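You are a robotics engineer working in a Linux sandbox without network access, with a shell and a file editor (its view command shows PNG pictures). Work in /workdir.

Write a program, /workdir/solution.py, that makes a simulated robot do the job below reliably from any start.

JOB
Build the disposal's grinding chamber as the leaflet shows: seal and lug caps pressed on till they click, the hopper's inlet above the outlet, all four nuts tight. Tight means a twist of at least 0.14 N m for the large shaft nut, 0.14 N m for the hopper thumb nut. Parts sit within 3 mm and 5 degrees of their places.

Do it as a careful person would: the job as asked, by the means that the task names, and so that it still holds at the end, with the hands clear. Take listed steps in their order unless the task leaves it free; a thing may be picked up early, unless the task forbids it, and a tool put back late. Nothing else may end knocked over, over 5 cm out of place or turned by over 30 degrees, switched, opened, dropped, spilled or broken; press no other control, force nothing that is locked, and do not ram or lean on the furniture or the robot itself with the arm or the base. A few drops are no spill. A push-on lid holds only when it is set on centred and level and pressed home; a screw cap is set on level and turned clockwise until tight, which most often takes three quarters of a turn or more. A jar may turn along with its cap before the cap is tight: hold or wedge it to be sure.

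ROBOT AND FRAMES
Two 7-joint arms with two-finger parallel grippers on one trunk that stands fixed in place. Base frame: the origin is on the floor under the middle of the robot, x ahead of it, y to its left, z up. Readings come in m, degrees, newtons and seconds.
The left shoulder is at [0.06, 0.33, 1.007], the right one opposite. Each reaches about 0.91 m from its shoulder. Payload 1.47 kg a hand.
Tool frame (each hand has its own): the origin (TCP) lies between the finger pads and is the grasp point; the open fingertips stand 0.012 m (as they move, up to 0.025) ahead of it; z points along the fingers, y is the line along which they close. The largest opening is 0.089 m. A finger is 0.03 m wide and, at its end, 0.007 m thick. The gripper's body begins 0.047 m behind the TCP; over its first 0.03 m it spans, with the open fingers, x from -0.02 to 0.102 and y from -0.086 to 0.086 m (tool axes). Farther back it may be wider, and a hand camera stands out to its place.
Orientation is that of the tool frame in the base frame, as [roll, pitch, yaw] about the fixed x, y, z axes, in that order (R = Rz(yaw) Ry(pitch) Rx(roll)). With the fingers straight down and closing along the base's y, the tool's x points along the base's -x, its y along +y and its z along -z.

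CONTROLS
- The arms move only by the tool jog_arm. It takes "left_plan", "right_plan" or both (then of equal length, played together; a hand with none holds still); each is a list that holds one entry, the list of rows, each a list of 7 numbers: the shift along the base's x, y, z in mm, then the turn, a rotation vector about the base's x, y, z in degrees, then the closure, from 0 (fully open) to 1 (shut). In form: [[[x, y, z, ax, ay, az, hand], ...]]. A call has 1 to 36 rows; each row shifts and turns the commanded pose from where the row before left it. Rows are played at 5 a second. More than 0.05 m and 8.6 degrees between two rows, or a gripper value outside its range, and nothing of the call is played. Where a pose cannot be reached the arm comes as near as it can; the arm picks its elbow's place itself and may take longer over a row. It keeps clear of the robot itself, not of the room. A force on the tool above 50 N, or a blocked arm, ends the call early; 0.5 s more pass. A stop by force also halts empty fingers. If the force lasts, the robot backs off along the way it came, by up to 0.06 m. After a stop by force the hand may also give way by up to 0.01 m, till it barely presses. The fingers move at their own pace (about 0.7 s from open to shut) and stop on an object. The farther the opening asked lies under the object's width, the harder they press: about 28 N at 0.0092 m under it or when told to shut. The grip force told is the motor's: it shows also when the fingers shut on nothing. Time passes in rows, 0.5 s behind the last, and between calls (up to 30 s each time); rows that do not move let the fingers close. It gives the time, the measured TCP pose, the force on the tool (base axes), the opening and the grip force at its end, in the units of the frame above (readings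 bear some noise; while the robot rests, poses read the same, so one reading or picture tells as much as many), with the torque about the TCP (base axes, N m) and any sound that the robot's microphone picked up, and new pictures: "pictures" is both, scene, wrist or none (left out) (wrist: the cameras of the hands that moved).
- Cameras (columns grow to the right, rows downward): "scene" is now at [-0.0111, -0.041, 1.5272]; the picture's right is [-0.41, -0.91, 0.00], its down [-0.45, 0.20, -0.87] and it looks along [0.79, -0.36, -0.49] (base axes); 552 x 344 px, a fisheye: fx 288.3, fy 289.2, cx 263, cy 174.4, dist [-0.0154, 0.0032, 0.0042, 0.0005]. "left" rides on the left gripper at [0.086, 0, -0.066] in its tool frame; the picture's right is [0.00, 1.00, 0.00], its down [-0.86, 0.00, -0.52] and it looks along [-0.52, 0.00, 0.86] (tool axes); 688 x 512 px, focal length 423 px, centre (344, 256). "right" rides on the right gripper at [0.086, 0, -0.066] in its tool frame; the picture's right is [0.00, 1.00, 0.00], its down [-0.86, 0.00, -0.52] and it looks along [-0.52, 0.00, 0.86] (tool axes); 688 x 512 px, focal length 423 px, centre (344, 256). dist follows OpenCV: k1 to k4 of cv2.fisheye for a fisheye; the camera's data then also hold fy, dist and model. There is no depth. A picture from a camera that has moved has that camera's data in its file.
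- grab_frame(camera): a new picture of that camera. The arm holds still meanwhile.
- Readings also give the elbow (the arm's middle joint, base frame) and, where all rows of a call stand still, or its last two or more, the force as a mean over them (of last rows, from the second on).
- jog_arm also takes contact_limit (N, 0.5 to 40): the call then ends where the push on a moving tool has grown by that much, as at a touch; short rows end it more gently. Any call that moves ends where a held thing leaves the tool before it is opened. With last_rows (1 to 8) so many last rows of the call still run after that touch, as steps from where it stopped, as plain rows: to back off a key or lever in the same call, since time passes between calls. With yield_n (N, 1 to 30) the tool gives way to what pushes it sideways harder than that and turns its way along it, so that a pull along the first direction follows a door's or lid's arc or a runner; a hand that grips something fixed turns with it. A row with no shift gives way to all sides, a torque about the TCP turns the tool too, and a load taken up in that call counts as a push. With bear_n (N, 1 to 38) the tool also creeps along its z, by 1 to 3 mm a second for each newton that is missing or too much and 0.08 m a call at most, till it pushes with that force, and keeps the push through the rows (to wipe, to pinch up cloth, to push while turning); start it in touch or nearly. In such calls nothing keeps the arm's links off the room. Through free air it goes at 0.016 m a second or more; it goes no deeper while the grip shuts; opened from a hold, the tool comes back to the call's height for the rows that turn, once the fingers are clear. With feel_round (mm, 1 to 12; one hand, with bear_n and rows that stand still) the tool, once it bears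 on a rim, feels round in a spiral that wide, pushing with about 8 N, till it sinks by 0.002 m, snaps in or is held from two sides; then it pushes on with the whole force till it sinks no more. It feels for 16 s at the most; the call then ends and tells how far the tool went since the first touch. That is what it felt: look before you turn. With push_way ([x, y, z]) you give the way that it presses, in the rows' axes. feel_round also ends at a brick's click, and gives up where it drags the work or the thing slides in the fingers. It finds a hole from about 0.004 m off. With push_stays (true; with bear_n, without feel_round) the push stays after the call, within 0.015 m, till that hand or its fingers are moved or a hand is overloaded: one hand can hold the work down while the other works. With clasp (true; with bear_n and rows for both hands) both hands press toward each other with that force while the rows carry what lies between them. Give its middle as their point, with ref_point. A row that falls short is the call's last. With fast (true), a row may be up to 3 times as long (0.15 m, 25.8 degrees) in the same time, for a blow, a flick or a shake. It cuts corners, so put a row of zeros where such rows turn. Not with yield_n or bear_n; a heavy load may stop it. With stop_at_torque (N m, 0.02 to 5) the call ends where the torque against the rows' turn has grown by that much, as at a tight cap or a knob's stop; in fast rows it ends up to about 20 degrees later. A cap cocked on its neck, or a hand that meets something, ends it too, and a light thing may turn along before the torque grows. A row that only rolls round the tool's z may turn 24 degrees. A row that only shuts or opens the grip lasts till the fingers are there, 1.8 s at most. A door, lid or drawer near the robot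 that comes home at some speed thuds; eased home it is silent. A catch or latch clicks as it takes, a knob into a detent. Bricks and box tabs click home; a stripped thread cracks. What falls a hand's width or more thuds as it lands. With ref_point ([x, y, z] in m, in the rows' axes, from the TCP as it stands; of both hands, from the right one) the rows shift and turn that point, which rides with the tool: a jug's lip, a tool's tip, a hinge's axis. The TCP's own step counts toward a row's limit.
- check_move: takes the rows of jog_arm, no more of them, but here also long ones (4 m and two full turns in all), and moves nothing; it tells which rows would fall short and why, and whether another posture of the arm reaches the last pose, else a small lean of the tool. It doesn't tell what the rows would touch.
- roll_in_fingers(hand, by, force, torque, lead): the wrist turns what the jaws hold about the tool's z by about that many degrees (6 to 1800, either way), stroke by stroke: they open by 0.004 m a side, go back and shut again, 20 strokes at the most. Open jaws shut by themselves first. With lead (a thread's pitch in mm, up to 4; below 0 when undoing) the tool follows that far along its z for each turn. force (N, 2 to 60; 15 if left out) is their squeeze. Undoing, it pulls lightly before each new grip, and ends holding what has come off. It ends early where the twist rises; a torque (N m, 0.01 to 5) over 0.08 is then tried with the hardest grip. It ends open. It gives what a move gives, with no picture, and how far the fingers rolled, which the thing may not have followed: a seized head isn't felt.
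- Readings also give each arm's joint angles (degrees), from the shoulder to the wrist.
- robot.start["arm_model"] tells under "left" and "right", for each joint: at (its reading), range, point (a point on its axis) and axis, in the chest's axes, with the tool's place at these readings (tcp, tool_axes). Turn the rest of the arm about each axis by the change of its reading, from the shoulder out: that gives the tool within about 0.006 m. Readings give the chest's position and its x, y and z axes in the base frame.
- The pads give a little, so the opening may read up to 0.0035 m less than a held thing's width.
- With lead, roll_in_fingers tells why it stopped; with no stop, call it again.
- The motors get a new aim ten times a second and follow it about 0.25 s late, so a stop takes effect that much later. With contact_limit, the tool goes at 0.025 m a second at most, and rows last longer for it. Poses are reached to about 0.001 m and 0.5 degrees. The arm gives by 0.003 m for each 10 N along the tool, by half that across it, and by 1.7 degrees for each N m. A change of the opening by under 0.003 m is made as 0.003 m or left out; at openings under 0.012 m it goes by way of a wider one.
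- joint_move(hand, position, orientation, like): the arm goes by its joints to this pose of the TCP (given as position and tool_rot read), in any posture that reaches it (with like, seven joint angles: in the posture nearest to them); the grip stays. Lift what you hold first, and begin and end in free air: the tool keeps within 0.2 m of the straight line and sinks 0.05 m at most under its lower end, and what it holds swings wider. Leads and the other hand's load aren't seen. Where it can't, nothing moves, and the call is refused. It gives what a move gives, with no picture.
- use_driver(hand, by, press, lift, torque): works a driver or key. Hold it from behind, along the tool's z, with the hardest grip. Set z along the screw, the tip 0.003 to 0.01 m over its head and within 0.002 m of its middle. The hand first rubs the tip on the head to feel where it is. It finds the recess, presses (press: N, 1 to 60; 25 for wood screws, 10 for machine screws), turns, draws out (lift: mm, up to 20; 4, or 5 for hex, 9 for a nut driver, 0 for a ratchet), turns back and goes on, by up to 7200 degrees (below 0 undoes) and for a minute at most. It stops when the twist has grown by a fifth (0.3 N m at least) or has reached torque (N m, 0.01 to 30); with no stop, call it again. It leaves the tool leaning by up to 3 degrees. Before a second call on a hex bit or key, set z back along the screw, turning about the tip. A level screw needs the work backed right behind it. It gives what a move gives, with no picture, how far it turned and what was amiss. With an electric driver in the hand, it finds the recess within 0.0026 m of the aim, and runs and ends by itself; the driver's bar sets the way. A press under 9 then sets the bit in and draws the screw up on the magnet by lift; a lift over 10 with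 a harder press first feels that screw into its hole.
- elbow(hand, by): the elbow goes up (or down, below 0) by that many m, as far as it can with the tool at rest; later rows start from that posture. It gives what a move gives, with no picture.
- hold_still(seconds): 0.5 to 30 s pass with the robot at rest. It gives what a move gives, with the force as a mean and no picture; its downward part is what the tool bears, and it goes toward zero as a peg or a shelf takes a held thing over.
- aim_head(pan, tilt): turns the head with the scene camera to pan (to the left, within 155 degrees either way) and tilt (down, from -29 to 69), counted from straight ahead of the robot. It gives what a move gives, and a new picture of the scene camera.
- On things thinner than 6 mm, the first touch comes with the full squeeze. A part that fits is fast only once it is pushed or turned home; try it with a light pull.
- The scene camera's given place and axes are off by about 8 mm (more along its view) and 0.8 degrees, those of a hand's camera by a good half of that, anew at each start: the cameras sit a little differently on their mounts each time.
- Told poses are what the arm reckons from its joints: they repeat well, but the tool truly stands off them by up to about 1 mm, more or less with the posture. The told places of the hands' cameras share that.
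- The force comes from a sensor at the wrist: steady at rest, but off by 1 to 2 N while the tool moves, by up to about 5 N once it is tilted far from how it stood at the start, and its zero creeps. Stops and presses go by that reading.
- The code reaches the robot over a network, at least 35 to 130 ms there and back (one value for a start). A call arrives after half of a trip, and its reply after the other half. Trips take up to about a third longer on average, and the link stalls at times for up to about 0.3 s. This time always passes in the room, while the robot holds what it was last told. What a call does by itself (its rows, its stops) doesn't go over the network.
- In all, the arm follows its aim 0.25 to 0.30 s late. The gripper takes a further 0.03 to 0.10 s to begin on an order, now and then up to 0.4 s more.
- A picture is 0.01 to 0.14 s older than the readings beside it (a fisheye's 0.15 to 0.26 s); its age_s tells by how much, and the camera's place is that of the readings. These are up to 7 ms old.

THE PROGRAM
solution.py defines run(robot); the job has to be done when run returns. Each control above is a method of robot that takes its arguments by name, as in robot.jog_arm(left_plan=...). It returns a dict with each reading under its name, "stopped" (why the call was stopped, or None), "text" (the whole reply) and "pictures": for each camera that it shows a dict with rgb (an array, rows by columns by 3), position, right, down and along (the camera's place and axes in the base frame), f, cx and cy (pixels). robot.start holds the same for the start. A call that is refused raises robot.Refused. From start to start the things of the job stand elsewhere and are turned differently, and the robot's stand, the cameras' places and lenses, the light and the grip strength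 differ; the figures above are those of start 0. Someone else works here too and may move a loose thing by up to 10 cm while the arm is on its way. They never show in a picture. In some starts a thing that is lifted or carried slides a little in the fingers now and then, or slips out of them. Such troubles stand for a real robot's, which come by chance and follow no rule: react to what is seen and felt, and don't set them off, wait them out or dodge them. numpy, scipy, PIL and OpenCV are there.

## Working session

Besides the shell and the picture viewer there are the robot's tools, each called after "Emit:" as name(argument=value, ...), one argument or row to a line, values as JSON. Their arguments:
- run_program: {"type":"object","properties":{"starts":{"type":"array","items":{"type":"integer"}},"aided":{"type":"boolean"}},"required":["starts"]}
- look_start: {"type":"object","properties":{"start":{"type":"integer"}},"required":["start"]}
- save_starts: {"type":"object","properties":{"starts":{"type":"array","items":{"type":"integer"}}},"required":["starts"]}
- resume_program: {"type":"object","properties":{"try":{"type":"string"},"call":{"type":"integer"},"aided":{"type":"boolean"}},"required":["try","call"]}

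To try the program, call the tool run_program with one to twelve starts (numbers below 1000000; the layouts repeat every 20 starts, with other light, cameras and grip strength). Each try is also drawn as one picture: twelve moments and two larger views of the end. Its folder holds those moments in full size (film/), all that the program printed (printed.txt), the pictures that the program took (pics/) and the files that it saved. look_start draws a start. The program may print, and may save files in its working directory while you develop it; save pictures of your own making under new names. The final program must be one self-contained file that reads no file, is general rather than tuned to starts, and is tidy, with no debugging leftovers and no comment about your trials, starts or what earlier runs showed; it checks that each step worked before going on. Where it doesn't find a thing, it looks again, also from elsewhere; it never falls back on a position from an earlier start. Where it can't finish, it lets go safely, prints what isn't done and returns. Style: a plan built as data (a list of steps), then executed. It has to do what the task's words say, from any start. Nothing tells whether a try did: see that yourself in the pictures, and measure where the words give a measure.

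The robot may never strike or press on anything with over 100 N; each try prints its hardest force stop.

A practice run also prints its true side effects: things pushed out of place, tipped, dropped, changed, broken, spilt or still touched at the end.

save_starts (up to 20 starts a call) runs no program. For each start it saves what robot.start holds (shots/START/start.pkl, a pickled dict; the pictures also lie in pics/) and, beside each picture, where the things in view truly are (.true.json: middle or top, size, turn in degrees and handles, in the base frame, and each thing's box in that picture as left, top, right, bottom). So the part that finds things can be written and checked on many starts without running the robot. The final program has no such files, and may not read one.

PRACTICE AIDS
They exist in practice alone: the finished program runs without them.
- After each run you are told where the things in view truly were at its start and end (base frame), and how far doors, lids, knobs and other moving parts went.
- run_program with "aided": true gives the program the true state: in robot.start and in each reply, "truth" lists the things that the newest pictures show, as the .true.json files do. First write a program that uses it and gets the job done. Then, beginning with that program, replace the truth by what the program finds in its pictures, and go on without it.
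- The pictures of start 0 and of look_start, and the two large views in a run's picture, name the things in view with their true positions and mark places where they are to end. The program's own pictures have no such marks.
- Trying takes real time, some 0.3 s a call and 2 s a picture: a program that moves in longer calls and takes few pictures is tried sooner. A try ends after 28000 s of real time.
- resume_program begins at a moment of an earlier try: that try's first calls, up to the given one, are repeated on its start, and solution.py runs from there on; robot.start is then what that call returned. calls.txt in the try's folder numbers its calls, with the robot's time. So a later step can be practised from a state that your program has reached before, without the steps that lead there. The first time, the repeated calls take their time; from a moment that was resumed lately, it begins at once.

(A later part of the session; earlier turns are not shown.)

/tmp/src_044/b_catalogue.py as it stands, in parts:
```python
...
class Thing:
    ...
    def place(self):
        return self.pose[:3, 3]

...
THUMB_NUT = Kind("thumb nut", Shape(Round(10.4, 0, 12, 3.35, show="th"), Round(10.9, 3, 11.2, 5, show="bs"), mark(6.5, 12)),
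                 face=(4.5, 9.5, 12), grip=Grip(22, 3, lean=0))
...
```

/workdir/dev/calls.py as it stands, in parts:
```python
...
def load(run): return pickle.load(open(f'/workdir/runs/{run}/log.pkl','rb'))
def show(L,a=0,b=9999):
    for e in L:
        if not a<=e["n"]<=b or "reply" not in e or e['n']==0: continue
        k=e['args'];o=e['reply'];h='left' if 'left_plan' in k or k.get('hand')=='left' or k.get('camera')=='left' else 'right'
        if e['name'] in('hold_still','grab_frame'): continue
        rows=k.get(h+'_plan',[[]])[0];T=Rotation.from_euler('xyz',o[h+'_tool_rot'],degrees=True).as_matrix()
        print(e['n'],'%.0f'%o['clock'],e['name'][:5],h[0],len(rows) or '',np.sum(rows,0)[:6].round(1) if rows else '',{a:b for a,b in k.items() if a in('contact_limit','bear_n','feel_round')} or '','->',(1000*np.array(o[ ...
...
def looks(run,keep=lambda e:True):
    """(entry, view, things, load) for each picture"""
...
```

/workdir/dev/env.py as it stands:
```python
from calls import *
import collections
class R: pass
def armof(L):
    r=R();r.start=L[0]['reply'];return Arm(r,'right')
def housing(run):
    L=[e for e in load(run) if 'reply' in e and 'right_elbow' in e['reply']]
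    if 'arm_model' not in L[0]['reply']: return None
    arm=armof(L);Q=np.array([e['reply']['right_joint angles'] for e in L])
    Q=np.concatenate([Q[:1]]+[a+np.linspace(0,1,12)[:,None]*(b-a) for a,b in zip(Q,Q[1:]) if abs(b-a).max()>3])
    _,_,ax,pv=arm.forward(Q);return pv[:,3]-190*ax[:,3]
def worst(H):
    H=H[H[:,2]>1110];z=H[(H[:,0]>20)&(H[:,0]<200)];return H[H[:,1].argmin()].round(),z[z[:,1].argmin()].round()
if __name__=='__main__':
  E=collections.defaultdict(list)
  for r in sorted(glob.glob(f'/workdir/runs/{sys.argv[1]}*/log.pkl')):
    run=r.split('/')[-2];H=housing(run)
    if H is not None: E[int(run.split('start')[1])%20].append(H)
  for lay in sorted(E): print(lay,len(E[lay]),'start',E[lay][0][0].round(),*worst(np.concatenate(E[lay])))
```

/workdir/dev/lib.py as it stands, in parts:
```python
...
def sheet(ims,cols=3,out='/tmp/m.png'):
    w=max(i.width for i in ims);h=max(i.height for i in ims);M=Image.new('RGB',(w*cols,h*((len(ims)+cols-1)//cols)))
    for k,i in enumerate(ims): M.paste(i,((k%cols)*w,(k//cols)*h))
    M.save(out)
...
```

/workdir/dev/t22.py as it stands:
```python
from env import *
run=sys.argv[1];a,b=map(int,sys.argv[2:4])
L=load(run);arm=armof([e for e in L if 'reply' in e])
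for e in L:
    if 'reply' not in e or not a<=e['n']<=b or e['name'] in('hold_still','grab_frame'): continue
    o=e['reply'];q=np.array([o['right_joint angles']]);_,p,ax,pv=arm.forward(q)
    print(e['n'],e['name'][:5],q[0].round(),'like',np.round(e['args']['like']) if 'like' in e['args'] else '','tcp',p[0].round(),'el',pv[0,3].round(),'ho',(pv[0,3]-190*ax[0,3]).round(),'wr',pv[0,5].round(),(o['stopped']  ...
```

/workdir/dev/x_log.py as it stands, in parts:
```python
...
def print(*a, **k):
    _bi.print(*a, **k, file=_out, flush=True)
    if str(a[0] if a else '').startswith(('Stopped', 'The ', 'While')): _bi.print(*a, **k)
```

Emit:
run_program(
  starts=[141,157,126,139,122,128,120,129,136,123,125,127],
)

```text
start 141: the program ran to its end; ended at 1359 s after 667 calls; force stops 0; side effects: none; picture: runs/044_start141/film.png
truly, at the start (base frame, m): compact disposal motor middle [0.447, -0.023, 0.825], turned -93.0 degrees; shaft spacer middle [0.288, -0.281, 0.749], turned -90.0 degrees; flywheel middle [0.506, -0.374, 0.754], turned -90.0 degrees; swivel lug middle [0.347, -0.229, 0.748], turned -90.0 degrees; swivel lug middle [0.346, -0.285, 0.748], turned -90.0 degrees; grind ring middle [0.503, -0.252, 0.762], turned -90.0 degrees; body gasket middle [0.375, 0.305, 0.756], turned -92.0 degrees; hopper middle [0.525, 0.247, 0.796], turned -92.0 degrees; shaft seal middle [0.289, -0.225, 0.748], turned -90.0 degrees; large shaft nut middle [0.288, -0.337, 0.75], turned -90.0 degrees; lug cap middle [0.346, -0.394, 0.749], turned -90.0 degrees; hopper thumb nut middle [0.288, -0.393, 0.75], turned -90.0 degrees; hopper thumb nut middle [0.404, -0.282, 0.75], turned -90.0 degrees; hopper thumb nut middle [0.404, -0.338,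 0.75], turned -90.0 degrees; flywheel tray middle [0.406, -0.31, 0.745], turned -90.0 degrees; grinding chamber leaflet middle [0.725, -0.266, 0.873], turned -97.0 degrees
truly, at the end (base frame, m): compact disposal motor middle [0.446, -0.023, 0.825], turned -93.0 degrees; flywheel middle [0.445, -0.023, 0.89], turned -92.0 degrees; swivel lug middle [0.446, 0.004, 0.889], turned -93.0 degrees; grind ring middle [0.445, -0.023, 0.879], turned -49.0 degrees; hopper middle [0.454, -0.024, 0.922], turned -93.0 degrees; large shaft nut middle [0.445, -0.023, 0.907], turned 25.0 degrees; lug cap middle [0.446, 0.008, 0.899], turned -2.0 degrees; hopper thumb nut middle [0.394, -0.1, 0.88], turned -165.0 degrees; hopper thumb nut middle [0.404, 0.059, 0.88], turned 124.0 degrees; flywheel tray middle [0.406, -0.31, 0.745], turned -90.0 degrees; hopper tray middle [0.463, 0.267, 0.746], turned -92.0 degrees
While fitting a thumb nut: the thumb nut is no longer where it was.
The grinding chamber is built.

start 157: the program ran to its end; ended at 1582 s after 739 calls; force stops 0; side effects: none; picture: runs/044_start157/film.png
truly, at the start (base frame, m): compact disposal motor middle [0.683, -0.035, 0.825], turned 86.0 degrees; shaft spacer middle [0.61, -0.313, 0.749], turned -88.0 degrees; flywheel middle [0.832, -0.395, 0.754], turned -88.0 degrees; swivel lug middle [0.665, -0.258, 0.748], turned -88.0 degrees; swivel lug middle [0.668, -0.314, 0.748], turned -88.0 degrees; grind ring middle [0.822, -0.273, 0.762], turned -88.0 degrees; body gasket middle [0.684, 0.271, 0.756], turned -91.0 degrees; hopper middle [0.836, 0.215, 0.796], turned -91.0 degrees; shaft seal middle [0.607, -0.257, 0.748], turned -88.0 degrees; large shaft nut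 middle [0.612, -0.369, 0.75], turned -88.0 degrees; lug cap middle [0.67, -0.366, 0.749], turned -88.0 degrees; lug cap middle [0.673, -0.422, 0.749], turned -88.0 degrees; hopper thumb nut middle [0.615, -0.425, 0.75], turned -88.0 degrees; hopper thumb nut middle [0.726, -0.308, 0.75], turned -88.0 degrees; hopper thumb nut middle [0.728, -0.364, 0.75], turned -88.0 degrees; flywheel tray middle [0.729, -0.335, 0.745], turned -88.0 degrees
truly, at the end (base frame, m): compact disposal motor middle [0.613, -0.085, 0.825], turned 87.0 degrees; flywheel middle [0.614, -0.085, 0.89], turned -93.0 degrees; swivel lug middle [0.613, -0.112, 0.889], turned 87.0 degrees; swivel lug middle [0.616, -0.051, 0.889], turned 85.0 degrees; grind ring middle [0.614, -0.085, 0.879], turned -91.0 degrees; hopper middle [0.606, -0.085, 0.922], turned 87.0 degrees; large shaft nut middle [0.614, -0.085, 0.907], turned 19.0 degrees; lug cap middle [0.616, -0.055, 0.899], turned 28.0 degrees; hopper thumb nut middle [0.522, -0.08, 0.88], turned 101.0 degrees
While fitting a thumb nut: the thumb nut has slid in the fingers.
While pushing the motor back to its place: joint_move was refused: it found no way there; nothing moved.
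While pushing the motor back to its place: joint_move was refused: it found no way there; nothing moved.
While pushing the motor back to its place: joint_move was refused: it found no way there; nothing moved.
Stopped while pushing the motor back to its place: it went wrong too often.

start 126: the program ran to its end; ended at 1529 s after 695 calls; force stops 0; side effects: none; picture: runs/044_start126/film.png
truly, at the start (base frame, m): compact disposal motor middle [0.519, -0.472, 0.825], turned -54.0 degrees; shaft spacer middle [0.277, -0.572, 0.749], turned -134.0 degrees; flywheel middle [0.371, -0.79, 0.754], turned -134.0 degrees; swivel lug middle [0.355, -0.575, 0.748], turned -134.0 degrees; swivel lug middle [0.317, -0.615, 0.748], turned -134.0 degrees; grind ring middle [0.452, -0.699, 0.762], turned -134.0 degrees; body gasket middle [0.713, -0.236, 0.756], turned -127.0 degrees; hopper middle [0.804, -0.37, 0.796], turned -127.0 degrees; shaft seal middle [0.316, -0.532, 0.748], turned -134.0 degrees; large shaft nut middle [0.238, -0.613, 0.75], turned -134.0 degrees; lug cap middle [0.28, -0.653, 0.749], turned -134.0 degrees; lug cap middle [0.242, -0.693, 0.749], turned -134.0 degrees; hopper thumb nut middle [0.2, -0.653, 0.75], turned -134.0 degrees; hopper thumb nut middle [0.361, -0.653, 0.75], turned -134.0 degrees; hopper thumb nut middle [0.322, -0.693, 0.75], turned -134.0 degrees; flywheel tray middle [0.343, -0.674, 0.745], turned -134.0 degrees
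truly, at the end (base frame, m): compact disposal motor middle [0.519, -0.472, 0.825], turned -54.0 degrees; body gasket middle [0.518, -0.472, 0.865], turned -134.0 degrees; hopper middle [0.525, -0.467, 0.922], turned -54.0 degrees
While truing up the flywheel and its lugs: they stay askew.
The grinding chamber is built.

start 139: the program ran to its end; ended at 1250 s after 654 calls; force stops 0; side effects: none; picture: runs/044_start139/film.png
truly, at the start (base frame, m): compact disposal motor middle [0.633, -0.129, 0.825], turned -77.0 degrees; shaft spacer middle [0.502, -0.388, 0.749], turned -92.0 degrees; flywheel middle [0.716, -0.488, 0.754], turned -92.0 degrees; swivel lug middle [0.562, -0.338, 0.748], turned -92.0 degrees; swivel lug middle [0.56, -0.394, 0.748], turned -92.0 degrees; grind ring middle [0.717, -0.366, 0.762], turned -92.0 degrees; body gasket middle [0.559, 0.187, 0.756], turned -83.0 degrees; hopper middle [0.717, 0.154, 0.796], turned -83.0 degrees; shaft seal middle [0.504, -0.332, 0.748], turned -92.0 degrees; large shaft nut middle [0.5, -0.444, 0.75], turned -92.0 degrees; lug cap middle [0.558, -0.446, 0.749], turned -92.0 degrees; lug cap middle [0.555, -0.502, 0.749], turned -92.0 degrees; hopper thumb nut middle [0.497, -0.5, 0.75], turned -92.0 degrees; hopper thumb nut middle [0.618, -0.392, 0.75], turned -92.0 degrees; hopper thumb nut middle [0.616, -0.448, 0.75], turned -92.0 degrees; flywheel tray middle [0.619, -0.42, 0.745], turned -92.0 degrees
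truly, at the end (base frame, m): compact disposal motor middle [0.621, -0.133, 0.825], turned -77.0 degrees; flywheel middle [0.619, -0.134, 0.89], turned -77.0 degrees; swivel lug middle [0.613, -0.107, 0.889], turned -78.0 degrees; grind ring middle [0.62, -0.134, 0.879], turned -109.0 degrees; hopper middle [0.628, -0.132, 0.922], turned -78.0 degrees; large shaft nut middle [0.619, -0.134, 0.907], turned 9.0 degrees; lug cap middle [0.612, -0.104, 0.899], turned -137.0 degrees; lug cap middle [0.626, -0.164, 0.899], turned -128.0 degrees; hopper thumb nut middle [0.709, -0.114, 0.88], turned -27.0 degrees
The grinding chamber is built.

start 122: the program ran to its end; ended at 1332 s after 651 calls; force stops 0; side effects: none; picture: runs/044_start122/film.png
truly, at the start (base frame, m): compact disposal motor middle [0.673, 0.005, 0.825], turned -89.0 degrees; shaft spacer middle [0.559, -0.284, 0.749], turned -84.0 degrees; flywheel middle [0.786, -0.352, 0.754], turned -84.0 degrees; swivel lug middle [0.612, -0.225, 0.748], turned -84.0 degrees; swivel lug middle [0.617, -0.281, 0.748], turned -84.0 degrees; grind ring middle [0.769, -0.232, 0.762], turned -84.0 degrees; body gasket middle [0.613, 0.294, 0.756], turned -87.0 degrees; hopper middle [0.769, 0.25, 0.796], turned -87.0 degrees; shaft seal middle [0.553, -0.228, 0.748], turned -84.0 degrees; large shaft nut middle [0.565, -0.339, 0.75], turned -84.0 degrees; lug cap middle [0.623, -0.333, 0.749], turned -84.0 degrees; lug cap middle [0.629, -0.389, 0.749], turned -84.0 degrees; hopper thumb nut middle [0.571, -0.395, 0.75], turned -84.0 degrees; hopper thumb nut middle [0.675, -0.272, 0.75], turned -84.0 degrees; hopper thumb nut middle [0.681, -0.327, 0.75], turned -84.0 degrees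; flywheel tray middle [0.68, -0.299, 0.745], turned -84.0 degrees
truly, at the end (base frame, m): compact disposal motor middle [0.669, 0.002, 0.825], turned -90.0 degrees; flywheel middle [0.668, 0.002, 0.89], turned -91.0 degrees; swivel lug middle [0.669, 0.03, 0.889], turned -90.0 degrees; swivel lug middle [0.667, -0.032, 0.889], turned -89.0 degrees; grind ring middle [0.668, 0.001, 0.879], turned -24.0 degrees; hopper middle [0.677, 0.002, 0.922], turned -90.0 degrees; large shaft nut middle [0.668, 0.002, 0.907], turned 13.0 degrees; lug cap middle [0.668, 0.033, 0.899], turned 25.0 degrees; lug cap middle [0.667, -0.029, 0.899], turned 26.0 degrees; hopper thumb nut middle [0.622, -0.078, 0.88], turned -152.0 degrees; hopper thumb nut middle [0.76, 0.002, 0.88], turned -47.0 degrees; hopper thumb nut middle [0.621, 0.081, 0.88], turned 72.0 degrees
The grinding chamber is built.

start 128: the program ran to its end; ended at 1278 s after 630 calls; force stops 0; side effects: none; picture: runs/044_start128/film.png
truly, at the start (base frame, m): compact disposal motor middle [0.454, -0.006, 0.825], turned -92.0 degrees; shaft spacer middle [0.313, -0.3, 0.749], turned -89.0 degrees; flywheel middle [0.54, -0.395, 0.754], turned 90.0 degrees; swivel lug middle [0.37, -0.246, 0.748], turned -89.0 degrees; swivel lug middle [0.371, -0.302, 0.748], turned -89.0 degrees; grind ring middle [0.526, -0.265, 0.762], turned -89.0 degrees; body gasket middle [0.359, 0.31, 0.756], turned -97.0 degrees; hopper middle [0.505, 0.24, 0.796], turned -97.0 degrees; shaft seal middle [0.312, -0.244, 0.748], turned -89.0 degrees; large shaft nut middle [0.314, -0.356, 0.75], turned -89.0 degrees; lug cap middle [0.372, -0.354, 0.749], turned -89.0 degrees; lug cap middle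 [0.373, -0.41, 0.749], turned -89.0 degrees; hopper thumb nut middle [0.429, -0.297, 0.75], turned -89.0 degrees; hopper thumb nut middle [0.43, -0.353, 0.75], turned -89.0 degrees; flywheel tray middle [0.432, -0.325, 0.745], turned -89.0 degrees; grinding chamber leaflet middle [0.734, -0.257, 0.873], turned -91.0 degrees
truly, at the end (base frame, m): compact disposal motor middle [0.454, -0.006, 0.825], turned -92.0 degrees; flywheel middle [0.453, -0.006, 0.89], turned 88.0 degrees; swivel lug middle [0.454, 0.022, 0.889], turned -92.0 degrees; grind ring middle [0.453, -0.006, 0.879], turned -47.0 degrees; hopper middle [0.462, -0.006, 0.922], turned -92.0 degrees; large shaft nut middle [0.453, -0.006, 0.907], turned 28.0 degrees; lug cap middle [0.454, 0.025, 0.899], turned 2.0 degrees; hopper thumb nut middle [0.404, -0.084, 0.88], turned -160.0 degrees; hopper thumb nut middle [0.409, 0.075, 0.88], turned 50.0 degrees; flywheel tray middle [0.432, -0.325, 0.745], turned -89.0 degrees; hopper tray middle [0.445, 0.265, 0.746], turned -97.0 degrees
The grinding chamber is built.

start 120: the program ran to its end; ended at 1331 s after 656 calls; force stops 0; side effects: none; picture: runs/044_start120/film.png
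truly, at the start (base frame, m): compact disposal motor middle [0.667, -0.132, 0.825], turned -97.0 degrees; shaft spacer middle [0.564, -0.398, 0.749], turned -83.0 degrees; flywheel middle [0.791, -0.464, 0.754], turned -83.0 degrees; swivel lug middle [0.615, -0.339, 0.748], turned -83.0 degrees; swivel lug middle [0.622, -0.395, 0.748], turned -83.0 degrees; grind ring middle [0.773, -0.343, 0.762], turned -83.0 degrees; body gasket middle [0.591, 0.199, 0.756], turned -90.0 degrees; hopper middle [0.744, 0.146, 0.796], turned -90.0 degrees; shaft seal middle [0.557, -0.343, 0.748], turned -83.0 degrees; large shaft nut middle [0.57, -0.454, 0.75], turned -83.0 degrees; lug cap middle [0.628, -0.447, 0.749], turned -83.0 degrees; lug cap middle [0.635, -0.503, 0.749], turned -83.0 degrees; hopper thumb nut middle [0.577, -0.509, 0.75], turned -83.0 degrees; hopper thumb nut middle [0.679, -0.385, 0.75], turned -83.0 degrees; hopper thumb nut middle [0.686, -0.44, 0.75], turned -83.0 degrees; flywheel tray middle [0.684, -0.412, 0.745], turned -83.0 degrees
truly, at the end (base frame, m): compact disposal motor middle [0.666, -0.129, 0.825], turned -98.0 degrees; flywheel middle [0.664, -0.128, 0.89], turned -98.0 degrees; swivel lug middle [0.668, -0.101, 0.889], turned -97.0 degrees; swivel lug middle [0.659, -0.162, 0.889], turned -100.0 degrees; grind ring middle [0.664, -0.129, 0.879], turned -32.0 degrees; hopper middle [0.673, -0.13, 0.922], turned -99.0 degrees; large shaft nut middle [0.664, -0.129, 0.907], turned 19.0 degrees; lug cap middle [0.669, -0.098, 0.899], turned 28.0 degrees; lug cap middle [0.66, -0.159, 0.899], turned 26.0 degrees
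The grinding chamber is built.

start 129: the program ran to its end; ended at 1396 s after 671 calls; force stops 0; side effects: none; picture: runs/044_start129/film.png
truly, at the start (base frame, m): compact disposal motor middle [0.733, -0.107, 0.825], turned -85.0 degrees; shaft spacer middle [0.601, -0.413, 0.749], turned -83.0 degrees; flywheel middle [0.829, -0.479, 0.754], turned -83.0 degrees; swivel lug middle [0.653, -0.354, 0.748], turned -83.0 degrees; swivel lug middle [0.66, -0.409, 0.748], turned -83.0 degrees; grind ring middle [0.811, -0.358, 0.762], turned -83.0 degrees; body gasket middle [0.645, 0.191, 0.756], turned -89.0 degrees; hopper middle [0.799, 0.142, 0.796], turned -89.0 degrees; shaft seal middle [0.595, -0.357, 0.748], turned -83.0 degrees; large shaft nut middle [0.608, -0.468, 0.75], turned -83.0 degrees; lug cap middle [0.665, -0.462, 0.749], turned -83.0 degrees; lug cap middle [0.672, -0.517, 0.749], turned -83.0 degrees; hopper thumb nut middle [0.614, -0.524, 0.75], turned -83.0 degrees; hopper thumb nut middle [0.717, -0.399, 0.75], turned -83.0 degrees; hopper thumb nut middle [0.723, -0.455, 0.75], turned -83.0 degrees; flywheel tray middle [0.722, -0.427, 0.745], turned -83.0 degrees
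truly, at the end (base frame, m): compact disposal motor middle [0.729, -0.11, 0.825], turned -90.0 degrees; flywheel middle [0.728, -0.11, 0.89], turned -88.0 degrees; swivel lug middle [0.727, -0.083, 0.889], turned -88.0 degrees; swivel lug middle [0.729, -0.145, 0.889], turned -89.0 degrees; grind ring middle [0.728, -0.11, 0.879], turned 21.0 degrees; hopper middle [0.737, -0.11, 0.922], turned -90.0 degrees; large shaft nut middle [0.728, -0.11, 0.907], turned 21.0 degrees; lug cap middle [0.727, -0.079, 0.899], turned 25.0 degrees; lug cap middle [0.729, -0.141, 0.899], turned 36.0 degrees; hopper thumb nut middle [0.682, -0.19, 0.88], turned -140.0 degrees; hopper thumb nut middle [0.82, -0.11, 0.88], turned -33.0 degrees; hopper thumb nut middle [0.682, -0.03, 0.88], turned 92.0 degrees
While fitting a lug cap: the lug cap is no longer where it was.
The grinding chamber is built.

start 136: the program ran to its end; ended at 1183 s after 619 calls; force stops 0; side effects: none; picture: runs/044_start136/film.png
truly, at the start (base frame, m): compact disposal motor middle [0.433, -0.011, 0.825], turned 75.0 degrees; shaft spacer middle [0.302, -0.305, 0.749], turned -88.0 degrees; flywheel middle [0.524, -0.387, 0.754], turned -88.0 degrees; swivel lug middle [0.358, -0.25, 0.748], turned -88.0 degrees; swivel lug middle [0.36, -0.306, 0.748], turned -88.0 degrees; grind ring middle [0.515, -0.266, 0.762], turned -88.0 degrees; body gasket middle [0.365, 0.305, 0.756], turned -93.0 degrees; hopper middle [0.514, 0.244, 0.796], turned -93.0 degrees; shaft seal middle [0.3, -0.249, 0.748], turned -88.0 degrees; large shaft nut middle [0.304, -0.361, 0.75], turned -88.0 degrees; lug cap middle [0.362, -0.358, 0.749], turned -88.0 degrees; lug cap middle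 [0.365, -0.414, 0.749], turned -88.0 degrees; hopper thumb nut middle [0.307, -0.416, 0.75], turned -88.0 degrees; hopper thumb nut middle [0.418, -0.3, 0.75], turned -88.0 degrees; hopper thumb nut middle [0.42, -0.356, 0.75], turned -88.0 degrees; flywheel tray middle [0.421, -0.328, 0.745], turned -88.0 degrees
truly, at the end (base frame, m): compact disposal motor middle [0.433, -0.011, 0.825], turned 75.0 degrees; flywheel middle [0.434, -0.011, 0.89], turned -103.0 degrees; swivel lug middle [0.442, 0.023, 0.889], turned 77.0 degrees; grind ring middle [0.434, -0.011, 0.879], turned -42.0 degrees; hopper middle [0.426, -0.009, 0.922], turned 75.0 degrees; large shaft nut middle [0.434, -0.011, 0.907], turned 26.0 degrees; lug cap middle [0.441, 0.019, 0.899], turned 6.0 degrees; hopper thumb nut middle [0.345, 0.012, 0.88], turned 97.0 degrees; hopper thumb nut middle [0.458, -0.1, 0.88], turned -143.0 degrees; flywheel tray middle [0.421, -0.328, 0.745], turned -88.0 degrees; hopper tray middle [0.453, 0.265, 0.746], turned -93.0 degrees
The grinding chamber is built.

start 123: the program ran to its end; ended at 1795 s after 869 calls; force stops 0; side effects: none; picture: runs/044_start123/film.png
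truly, at the start (base frame, m): compact disposal motor middle [0.679, -0.068, 0.825], turned -95.0 degrees; shaft spacer middle [0.573, -0.329, 0.749], turned -88.0 degrees; flywheel middle [0.794, -0.414, 0.754], turned -88.0 degrees; swivel lug middle [0.629, -0.275, 0.748], turned -88.0 degrees; swivel lug middle [0.631, -0.33, 0.748], turned -88.0 degrees; grind ring middle [0.786, -0.292, 0.762], turned -88.0 degrees; body gasket middle [0.642, 0.255, 0.756], turned -96.0 degrees; hopper middle [0.788, 0.187, 0.796], turned -96.0 degrees; shaft seal middle [0.571, -0.273, 0.748], turned -88.0 degrees; large shaft nut middle [0.575, -0.385, 0.75], turned -88.0 degrees; lug cap middle [0.633, -0.383, 0.749], turned -88.0 degrees; lug cap middle [0.635, -0.439, 0.749], turned -88.0 degrees; hopper thumb nut middle [0.577, -0.441, 0.75], turned -88.0 degrees; hopper thumb nut middle [0.689, -0.325, 0.75], turned -88.0 degrees; hopper thumb nut middle [0.691, -0.381, 0.75], turned -88.0 degrees; flywheel tray middle [0.692, -0.353, 0.745], turned -88.0 degrees
truly, at the end (base frame, m): compact disposal motor middle [0.614, -0.09, 0.825], turned -97.0 degrees; flywheel middle [0.613, -0.09, 0.89], turned -97.0 degrees; swivel lug middle [0.617, -0.063, 0.889], turned -98.0 degrees; grind ring middle [0.613, -0.09, 0.879], turned -20.0 degrees; hopper middle [0.622, -0.091, 0.922], turned -97.0 degrees; large shaft nut middle [0.613, -0.09, 0.907], turned 21.0 degrees; lug cap middle [0.617, -0.059, 0.899], turned 25.0 degrees; lug cap middle [0.609, -0.121, 0.899], turned 21.0 degrees; hopper thumb nut middle [0.704, -0.102, 0.88], turned -57.0 degrees
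While fitting a thumb nut: the thumb nut has slid in the fingers.
While fitting a thumb nut: the thumb nut has slid in the fingers.
While fitting a thumb nut: the thumb nut has slid in the fingers.
While fitting a thumb nut: the thumb nut has slid in the fingers.
While fitting a thumb nut: stopped in row 5 (right hand): the held thing left the tool; the commanded pose is now the measured one.
While fitting a thumb nut: the thumb nut is no longer where it was.
While fitting a thumb nut: the thumb nut is no longer where it was.
While fitting a thumb nut: the thumb nut is no longer where it was.
While fitting a thumb nut: the thumb nut is no longer where it was.
While fitting a thumb nut: stopped (right hand): the arm was blocked (upper arm on something outside); the commanded pose is now the measured one.
Stopped while fitting a thumb nut: it went wrong too often.

start 125: the program ran to its end; ended at 1367 s after 631 calls; force stops 0; side effects: none; picture: runs/044_start125/film.png
truly, at the start (base frame, m): compact disposal motor middle [0.618, -0.117, 0.825], turned -8.0 degrees; shaft spacer middle [0.567, -0.392, 0.749], turned -85.0 degrees; flywheel middle [0.793, -0.463, 0.754], turned -85.0 degrees; swivel lug middle [0.62, -0.335, 0.748], turned -85.0 degrees; swivel lug middle [0.625, -0.39, 0.748], turned -85.0 degrees; grind ring middle [0.777, -0.342, 0.762], turned -85.0 degrees; body gasket middle [0.621, 0.194, 0.756], turned -94.0 degrees; hopper middle [0.769, 0.13, 0.796], turned -94.0 degrees; shaft seal middle [0.562, -0.337, 0.748], turned -85.0 degrees; large shaft nut middle [0.573, -0.448, 0.75], turned -85.0 degrees; lug cap middle [0.63, -0.443, 0.749], turned -85.0 degrees; lug cap middle [0.636, -0.498, 0.749],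 turned -85.0 degrees; hopper thumb nut middle [0.578, -0.504, 0.75], turned -85.0 degrees; hopper thumb nut middle [0.683, -0.381, 0.75], turned -85.0 degrees; hopper thumb nut middle [0.688, -0.437, 0.75], turned -85.0 degrees; flywheel tray middle [0.687, -0.409, 0.745], turned -85.0 degrees
truly, at the end (base frame, m): compact disposal motor middle [0.618, -0.117, 0.825], turned -8.0 degrees; flywheel middle [0.618, -0.118, 0.89], turned -8.0 degrees; swivel lug middle [0.591, -0.115, 0.889], turned -8.0 degrees; grind ring middle [0.618, -0.119, 0.879], turned -62.0 degrees; hopper middle [0.619, -0.11, 0.922], turned -8.0 degrees; large shaft nut middle [0.618, -0.118, 0.907], turned 22.0 degrees; lug cap middle [0.587, -0.114, 0.899], turned -59.0 degrees; lug cap middle [0.648, -0.122, 0.899], turned -67.0 degrees; hopper thumb nut middle [0.631, -0.027, 0.88], turned 48.0 degrees; hopper thumb nut middle [0.533, -0.153, 0.88], turned 169.0 degrees
The grinding chamber is built.

start 127: the program ran to its end; ended at 1443 s after 699 calls; force stops 0; side effects: none; picture: runs/044_start127/film.png
truly, at the start (base frame, m): compact disposal motor middle [0.612, -0.135, 0.825], turned 9.0 degrees; shaft spacer middle [0.578, -0.387, 0.749], turned -90.0 degrees; flywheel middle [0.796, -0.48, 0.754], turned -90.0 degrees; swivel lug middle [0.636, -0.335, 0.748], turned -90.0 degrees; swivel lug middle [0.636, -0.391, 0.748], turned -90.0 degrees; grind ring middle [0.792, -0.358, 0.762], turned -90.0 degrees; body gasket middle [0.598, 0.184, 0.756], turned -90.0 degrees; hopper middle [0.751, 0.131, 0.796], turned -90.0 degrees; shaft seal middle [0.578, -0.331, 0.748], turned -90.0 degrees; large shaft nut middle [0.578, -0.443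, 0.75], turned -90.0 degrees; lug cap middle [0.636, -0.444, 0.749], turned -90.0 degrees; lug cap middle [0.636, -0.5, 0.749], turned -90.0 degrees; hopper thumb nut middle [0.578, -0.499, 0.75], turned -90.0 degrees; hopper thumb nut middle [0.694, -0.388, 0.75], turned -90.0 degrees; hopper thumb nut middle [0.694, -0.444, 0.75], turned -90.0 degrees; hopper tray middle [0.688, 0.149, 0.746], turned -90.0 degrees
truly, at the end (base frame, m): compact disposal motor middle [0.612, -0.135, 0.825], turned 9.0 degrees; flywheel middle [0.612, -0.136, 0.89], turned 9.0 degrees; swivel lug middle [0.585, -0.14, 0.889], turned 9.0 degrees; grind ring middle [0.612, -0.137, 0.879], turned -49.0 degrees; hopper middle [0.61, -0.127, 0.922], turned 9.0 degrees; large shaft nut middle [0.612, -0.136, 0.907], turned 14.0 degrees; lug cap middle [0.581, -0.141, 0.899], turned -50.0 degrees; lug cap middle [0.642, -0.132, 0.899], turned -17.0 degrees; hopper thumb nut middle [0.597, -0.045, 0.88], turned 61.0 degrees
While fitting a flywheel: the fingers don't get round the flywheel.
While fitting a lug cap: the lug cap is no longer where it was.
While fitting a hopper: the hopper has slipped out of the fingers.
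The grinding chamber is built.
```

```bash
cd /workdir/dev; export OMP_NUM_THREADS=1; sed -n '/#16@/,$p' ../runs/044_start123/out.txt | cut -c1-170; echo ======; sed -n '/#12@/,/#13@/p' ../runs/044_start126/out.txt | grep -v 'track\|grip' | cut -c1-150; echo =====; sed -n '/#19@/,$p' ../runs/044_start157/out.txt | cut -c1-150
```

```text
#16@459   track motor [-0.9  0.5  0.1] 0.2 0.78
PICK thumb nut right cost 0.5 lean 0 az -15 771.2
  spot [ 0.27 -0.3  -0.15] 0.0 0.89
  spot [-0.08  0.45  0.05] 0.0 0.86
  grip 20.8 27.2 [-0.8  0.4 -0.1]
  firm [0. 0. 0.] 0.0 0.83
  firm [-0.1  0.2 -0. ] 0.1 0.9
  firm [2.4 0.2 0. ] 0.0 0.79
While fitting a thumb nut: the thumb nut has slid in the fingers.
  search 0 0 0 (array([ 0., -1.,  0.]), 0.84)
  search 0 0 0 (array([ 0.,  1., -0.]), 0.9)
  track motor [-0.3  0.4 -0.3] 0.0 0.78
PICK thumb nut right cost 0.4 lean 0 az -15 862.4
  spot [ 0.29 -0.3  -0.25] 0.0 0.94
  spot [-0.33  0.57  0.1 ] -0.0 0.91
  grip 21.2 27.9 [-0.9  0.6 -0.2]
  firm [0. 0. 0.] 0.0 0.81
  firm [-0.1  0.2  0. ] 0.0 0.84
  firm [-0.  -0.2 -0. ] 0.0 0.82
  down [-0.2 -0.4  5.7] 0
..........[0.0 M-0.08 F2]{9 15 17 21 } stroke 68
  track motor [0.3 0.2 0.3] -0.0 0.83
  CONFIRM  [0.4 0.1 0.6] 0.0  0.95
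#17@556   track motor [ 0.3 -0.7 -0.2] -0.0 0.75
PICK thumb nut right cost 11.1 lean 0 az -30 1023.0
  spot [ 0.31 -0.69 -0.05] 0.0 0.83
  spot [-0.07  0.75 -0.04] 0.0 0.91
  grip 22.0 28.2 [-0.5  1.2  1.1]
  firm [0. 0. 0.] 0.0 0.86
  firm [-0.2  0.3  0. ] 0.1 0.82
  firm [ 3.1 -0.2 -0.5] 24.3 0.53
While fitting a thumb nut: the thumb nut has slid in the fingers.
  search 0 0 0 (array([-0.,  0., -0.]), 0.83)
  search 0 0 0 (array([ 0.,  0., -0.]), 0.92)
  track motor [ 0.2 -0.2 -0.2] -0.1 0.77
PICK thumb nut right cost 11.0 lean 0 az -30 1118.7
  spot [ 0.12 -0.12 -0.18] 0.0 0.86
  spot [-0.34  0.87  0.11] 0.0 0.95
  grip 21.6 27.9 [-0.5  0.7  0.5]
  firm [0. 0. 0.] 0.0 0.88
  firm [-0.3 -0.2 -0. ] 0.1 0.82
  firm [-0.1 -0.7 -0. ] 0.1 0.78
  down [ 0.6 -0.6  6.1] 1
..............[0.5 M-0.10 F2]{12 16 15 26 } stroke 72
  track motor [-0.1 -0.2  0.2] 0.1 0.59
  CONFIRM  [-0.3  0.4  1. ] 0.0  0.95
#18@655   track motor [ 0.2  0.6 -0. ] -0.0 0.85
PICK thumb nut right cost 4.9 lean 0 az -30 1293.1
  spot [ 0.11 -0.57 -0.39] 0.0 0.86
  spot [-0.27  0.77  0.04] -0.0 0.95
  grip 22.0 27.5 [-0.4  0.6  0.5]
  firm [0. 0. 0.] 0.0 0.82
  firm [ 2.2  0.  -0.5] 22.5 0.41
While fitting a thumb nut: the thumb nut has slid in the fingers.
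  search 0 0 0 (array([-0., -0., -0.]), 0.81)
  search 0 0 0 (array([-0., -1., -0.]), 0.99)
  track motor [0.3 0.2 0.1] -0.0 0.87
PICK thumb nut right cost 5.1 lean 0 az -30 1386.7
  spot [ 0.22 -0.13  0.1 ] 0.0 0.87
  spot [-0.05  0.56  0.1 ] -0.0 0.95
  grip 21.2 27.2 [0.  0.2 0.7]
  firm [0. 0. 0.] 0.0 0.78
  firm [0.1 0.2 0. ] 0.1 0.83
  firm [ 2.7  0.4 -0. ] 0.0 0.84
While fitting a thumb nut: the thumb nut has slid in the fingers.
  search 0 0 0 (array([-0., -0., -0.]), 0.82)
  search 0 0 0 (array([-0., -0., -0.]), 0.99)
  track motor [0.3 0.6 0. ] 0.0 0.87
PICK thumb nut right cost 5.1 lean 0 az -30 1484.2
  spot [ 0.76 -0.38  0.01] 0.0 0.87
  spot [-0.54  0.53  0.1 ] -0.0 0.94
  grip 21.6 27.9 [-0.8  0.2  1.1]
  firm [0. 0. 0.] 0.0 0.79
  firm [-0.2  0.   0. ] 0.0 0.8
While fitting a thumb nut: stopped in row 5 (right hand): the held thing left the tool; the commanded pose is now the measured one.
  search 0 0 0 (array([-0., -0.,  0.]), 0.81)
  search 0 0 0 (array([-109.,    7.,   -4.]), 0.72)
  track motor [ 0.1  0.2 -0. ] 0.0 0.86
PICK thumb nut right cost 5.2 lean 0 az -30 1557.7
While fitting a thumb nut: the thumb nut is no longer where it was.
  search 0 0 0 (array([-0., -0.,  0.]), 0.81)
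  search 0 0 0 (array([-91., 143.,   0.]), 0.78)
  track motor [ 0.4  0.3 -0.2] 0.0 0.85
PICK thumb nut right cost 5.3 lean 0 az 0 1614.5
While fitting a thumb nut: the thumb nut is no longer where it was.
  search 0 0 0 (array([-0., -0., -0.]), 0.82)
  search 0 0 0 (array([-128.,  100.,   -0.]), 0.69)
  track motor [0.7 0.3 0.1] -0.0 0.86
PICK thumb nut right cost 5.2 lean 0 az 30 1667.3
While fitting a thumb nut: the thumb nut is no longer where it was.
  search 0 0 0 (array([-1., -1.,  0.]), 0.8)
  search 0 0 0 (array([-28.,  14.,  -0.]), 0.5)
  search 45 0 0 (array([-110.,  138.,    0.]), 0.73)
  track motor [0.3 0.3 0. ] 0.0 0.89
PICK thumb nut right cost 5.2 lean 0 az 75 1734.9
While fitting a thumb nut: the thumb nut is no longer where it was.
  search 0 0 0 (array([-0., -0., -0.]), 0.8)
  search 0 0 0 None
While fitting a thumb nut: stopped (right hand): the arm was blocked (upper arm on something outside); the commanded pose is now the measured one.
Stopped while fitting a thumb nut: it went wrong too often.
Not done: fitting a thumb nut; pushing the motor back to its place; clearing the hands.
======
  askew [-5.3 -4.7 -0.2]
  askew [-0.1 -2.6  5.9]
  askew [-0.1  3.1  8.1]
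  askew [-0.1 -5.2  8.8]
  askew [-0.3  2.9  7.1]
While truing up the flywheel and its lugs: they stay askew.
  search 0 0 0 (array([ 0., -0., -0.]), 0.85)
  askew [-0.9  2.8  6. ]
  askew [-1.   1.6  5.9]
  askew [-0.6  1.8 -0.7]
#13@408 PICK grind ring right cost 3.2 lean 0 az -60 722.8
=====
#19@712 RETURN [70.1 50.6  0. ] 86.9
   lean left 59 15 6.0
While pushing the motor back to its place: joint_move was refused: it found no way there; nothing moved.
  search 0 0 0 (array([ 0.,  1., -1.]), 0.66)
RETURN [69.8 50.   0. ] 86.7
   lean left 59 15 6.0
While pushing the motor back to its place: joint_move was refused: it found no way there; nothing moved.
  search 0 0 0 (array([-0., -0., -0.]), 0.66)
RETURN [69.8 50.1  0. ] 86.7
   lean left 59 15 6.0
While pushing the motor back to its place: joint_move was refused: it found no way there; nothing moved.
Stopped while pushing the motor back to its place: it went wrong too often.
Not done: pushing the motor back to its place; clearing the hands.
```

```bash
cd /workdir/dev; export OMP_NUM_THREADS=1; python3 t22.py 044_start157 715 740 | cut -c1-200; python3 - <<'E'
from calls import *
for e in load('044_start157'):
    if e['name']=='joint_move' and 'reply' not in e: print(e['n'],{k:np.round(v,2) if k!='hand' else v for k,v in e['args'].items()})
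E
python3 env.py 044
```

```text
715 joint [-34. -51.  18. 138.  14.  92. -21.] like [-36. -52.  20. 138.  16.  92. -23.] tcp [ 299. -340. 1069.] el [ -96. -207. 1230.] ho [-164. -379. 1276.] wr [ 228. -313. 1316.] 
718 jog_a [-34. -51.  18. 138.  14.  92. -21.] like  tcp [ 299. -340. 1069.] el [ -95. -207. 1230.] ho [-163. -378. 1276.] wr [ 228. -312. 1316.] 
719 jog_a [-34. -51.  18. 138.  14.  92. -21.] like  tcp [ 299. -340. 1069.] el [ -95. -207. 1230.] ho [-163. -378. 1276.] wr [ 228. -312. 1316.] 
720 joint [-34. -51.  18. 138.  14.  92. -21.] like [-18. -45.   0. 137.   0.  88. -18.] tcp [ 299. -340. 1069.] el [ -95. -207. 1230.] ho [-163. -378. 1276.] wr [ 228. -312. 1316.] 
721 joint [ 13.  -4.  11. 109.   1.  50.  -1.] like [ 15.  -4.   9. 109.   1.  49.  -1.] tcp [ 571. -105. 1094.] el [  90. -313. 1303.] ho [ 165. -488. 1305.] wr [ 412. -174. 1286.] 
724 joint [-33. -52.  18. 138.  14.  91. -21.] like [-36. -52.  20. 138.  16.  92. -23.] tcp [ 300. -341. 1068.] el [ -97. -207. 1229.] ho [-166. -378. 1275.] wr [ 227. -314. 1315.] 
727 jog_a [-34. -51.  18. 138.  14.  92. -21.] like  tcp [ 299. -341. 1069.] el [ -95. -207. 1230.] ho [-164. -378. 1276.] wr [ 228. -313. 1315.] 
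728 jog_a [-34. -51.  18. 138.  14.  92. -21.] like  tcp [ 299. -341. 1069.] el [ -95. -207. 1230.] ho [-164. -378. 1276.] wr [ 228. -313. 1315.] 
729 joint [-34. -51.  18. 138.  14.  92. -21.] like [-18. -45.   0. 137.   0.  87. -18.] tcp [ 299. -341. 1069.] el [ -95. -207. 1230.] ho [-164. -378. 1276.] wr [ 228. -313. 1315.] 
730 joint [ 14.  -3.  10. 109.   1.  50.  -1.] like [ 15.  -3.   8. 109.   1.  49.  -1.] tcp [ 571. -105. 1093.] el [  91. -313. 1303.] ho [ 166. -488. 1305.] wr [ 413. -174. 1285.] 
733 joint [-33. -51.  18. 138.  14.  92. -21.] like [-36. -52.  20. 138.  16.  92. -23.] tcp [ 300. -340. 1069.] el [ -95. -208. 1230.] ho [-163. -379. 1277.] wr [ 229. -312. 1315.] 
736 jog_a [-33. -51.  18. 138.  14.  92. -21.] like  tcp [ 300. -340. 1069.] el [ -95. -208. 1230.] ho [-163. -379. 1277.] wr [ 229. -312. 1315.] 
737 jog_a [-33. -51.  18. 138.  14.  92. -21.] like  tcp [ 300. -340. 1069.] el [ -95. -208. 1230.] ho [-163. -379. 1277.] wr [ 229. -312. 1315.] 
738 joint [-33. -51.  18. 138.  14.  92. -21.] like [-18. -45.   0. 137.   0.  87. -18.] tcp [ 300. -340. 1069.] el [ -95. -208. 1230.] ho [-163. -379. 1277.] wr [ 229. -312. 1315.] 
739 joint [-33. -51.  18. 138.  14.  92. -21.] like [-36. -52.  20. 138.  16.  92. -23.] tcp [ 300. -340. 1069.] el [ -95. -208. 1230.] ho [-163. -379. 1277.] wr [ 229. -312. 1315.] 
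716 {'hand': 'left', 'position': array([ 0.5 , -0.17,  1.04]), 'orientation': array([180. , -59. ,  35.8]), 'like': array([ 67.62,  48.43,   0.  ,  51.17, -57.02,  96.33, 105.22])}
725 {'hand': 'left', 'position': array([ 0.5 , -0.17,  1.04]), 'orientation': array([180.  , -59.  ,  35.64]), 'like': array([ 67.55,  47.89,   0.  ,  52.25, -57.03,  95.84, 105.55])}
734 {'hand': 'left', 'position': array([ 0.5 , -0.17,  1.04]), 'orientation': array([180.  , -59.  ,  35.66]), 'like': array([ 67.55,  47.96,   0.  ,  52.16, -57.02,  95.88, 105.54])}
0 1 start [ -10. -436. 1336.] [ 113. -521. 1299.] [ 113. -521. 1299.]
1 1 start [   8. -416. 1345.] [ 167. -547. 1264.] [ 167. -547. 1264.]
2 1 start [   3. -320. 1355.] [ 119. -521. 1298.] [ 119. -521. 1298.]
3 1 start [  -3. -405. 1346.] [ -62. -528. 1272.] [ 116. -520. 1299.]
5 1 start [  -2. -397. 1348.] [ 124. -519. 1298.] [ 124. -519. 1298.]
6 1 start [-192. -233. 1234.] [ -12. -566. 1260.] [  75. -564. 1271.]
7 1 start [ -94. -328. 1325.] [ 260. -524. 1224.] [ 114. -518. 1302.]
8 1 start [  -3. -421. 1342.] [ 121. -534. 1289.] [ 121. -534. 1289.]
9 1 start [  15. -420. 1346.] [ 248. -526. 1234.] [ 148. -515. 1295.]
16 1 start [-110. -284. 1313.] [ 114. -532. 1291.] [ 114. -532. 1291.]
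17 1 start [ -30. -388. 1344.] [ 137. -514. 1299.] [ 137. -514. 1299.]
19 1 start [ -56. -365. 1339.] [ 140. -554. 1268.] [ 140. -554. 1268.]
```

```bash
cd /workdir/dev; export OMP_NUM_THREADS=1; python3 - <<'E'
from calls import *
L=load('044_start123')
n=[e['n'] for e in L if 'reply' in e and 'left the tool' in (e['reply'].get('stopped') or '')][0];print(n)
show(L,n-8,n+6)
K=looks('044_start123',lambda e:e['n']>n)
for e,v,T,ld in K[:8]: print(e['n'],e['state']['where'],[t.place.round() for t,x in zip(T,e['state']['things']) if t.kind is THUMB_NUT and not x[3]])
ims=[Image.fromarray(((v.rgb/255.)**.8*255).astype(np.uint8)) for e,v,T,ld in (K[1],K[3],K[5],K[9])]
sheet(ims,2)
E
```

```text
762
754 1500 jog_a r 7 [  0.    0.1 -12.1   0.2   0.2   0. ] {'contact_limit': 4.0} -> [ 576.2 -440.4  772.3] az-30 w30.4 F [-0.9  0.3  0.3] M0.03 
755 1502 jog_a r 1 [0. 0. 0. 0. 0. 0.]  -> [ 576.  -441.1  772.5] az-30 w21.6 F [-1.   0.1  0.6] M0.02 
759 1506 jog_a r 4 [ 0.  0. 40.  0.  0.  0.]  -> [ 576.5 -441.2  812.1] az-30 w21.6 F [-0.8  0.   0.3] M0.02 
762 1508 jog_a r 11 [  0.    0.  235.5   0.    0.    0. ]  -> [ 575.8 -441.6  904.3] az-30 w6.4 F [-0.7  0.   0.3] M0.02 stopped in row 5 (right hand): the held thing left the tool; the commanded pose is now the measured one
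764 1511 jog_a r 1 [0. 0. 0. 0. 0. 0.]  -> [ 575.9 -441.5  903.8] az-30 w14.4 F [-0.6  0.   0.6] M0.02 
765 1518 jog_a r 35 [  0.    0.  139.7   0.    0.    0. ] {'contact_limit': 9} -> [ 575.4 -441.6 1044.4] az-30 w14.4 F [-0.8 -0.3  0.3] M0.02 
766 1520 joint r    -> [ 568.5 -108.3 1094.7] az23 w14.4 F [-0.8 -0.2  0.8] M0.00 
768 ['carry_out', 'recover', 'relocate', 'overlook'] [array([ 575., -441.,  875.])]
771 ['carry_out', 'recover', 'relocate', 'overlook'] [array([ 575., -441.,  875.])]
777 ['do', 'mount', 'put_on', 'fetch'] [array([ 466., -434.,  740.])]
783 ['put_on', 'fetch', 'pick', 'aim'] [array([ 466., -434.,  740.])]
789 ['carry_out', 'recover', 'relocate', 'overlook'] [array([ 466., -434.,  740.])]
792 ['carry_out', 'recover', 'relocate', 'overlook'] [array([ 466., -434.,  740.])]
798 ['do', 'mount', 'put_on', 'fetch'] [array([ 375., -291.,  740.])]
804 ['put_on', 'fetch', 'pick', 'aim'] [array([ 375., -291.,  740.])]
```

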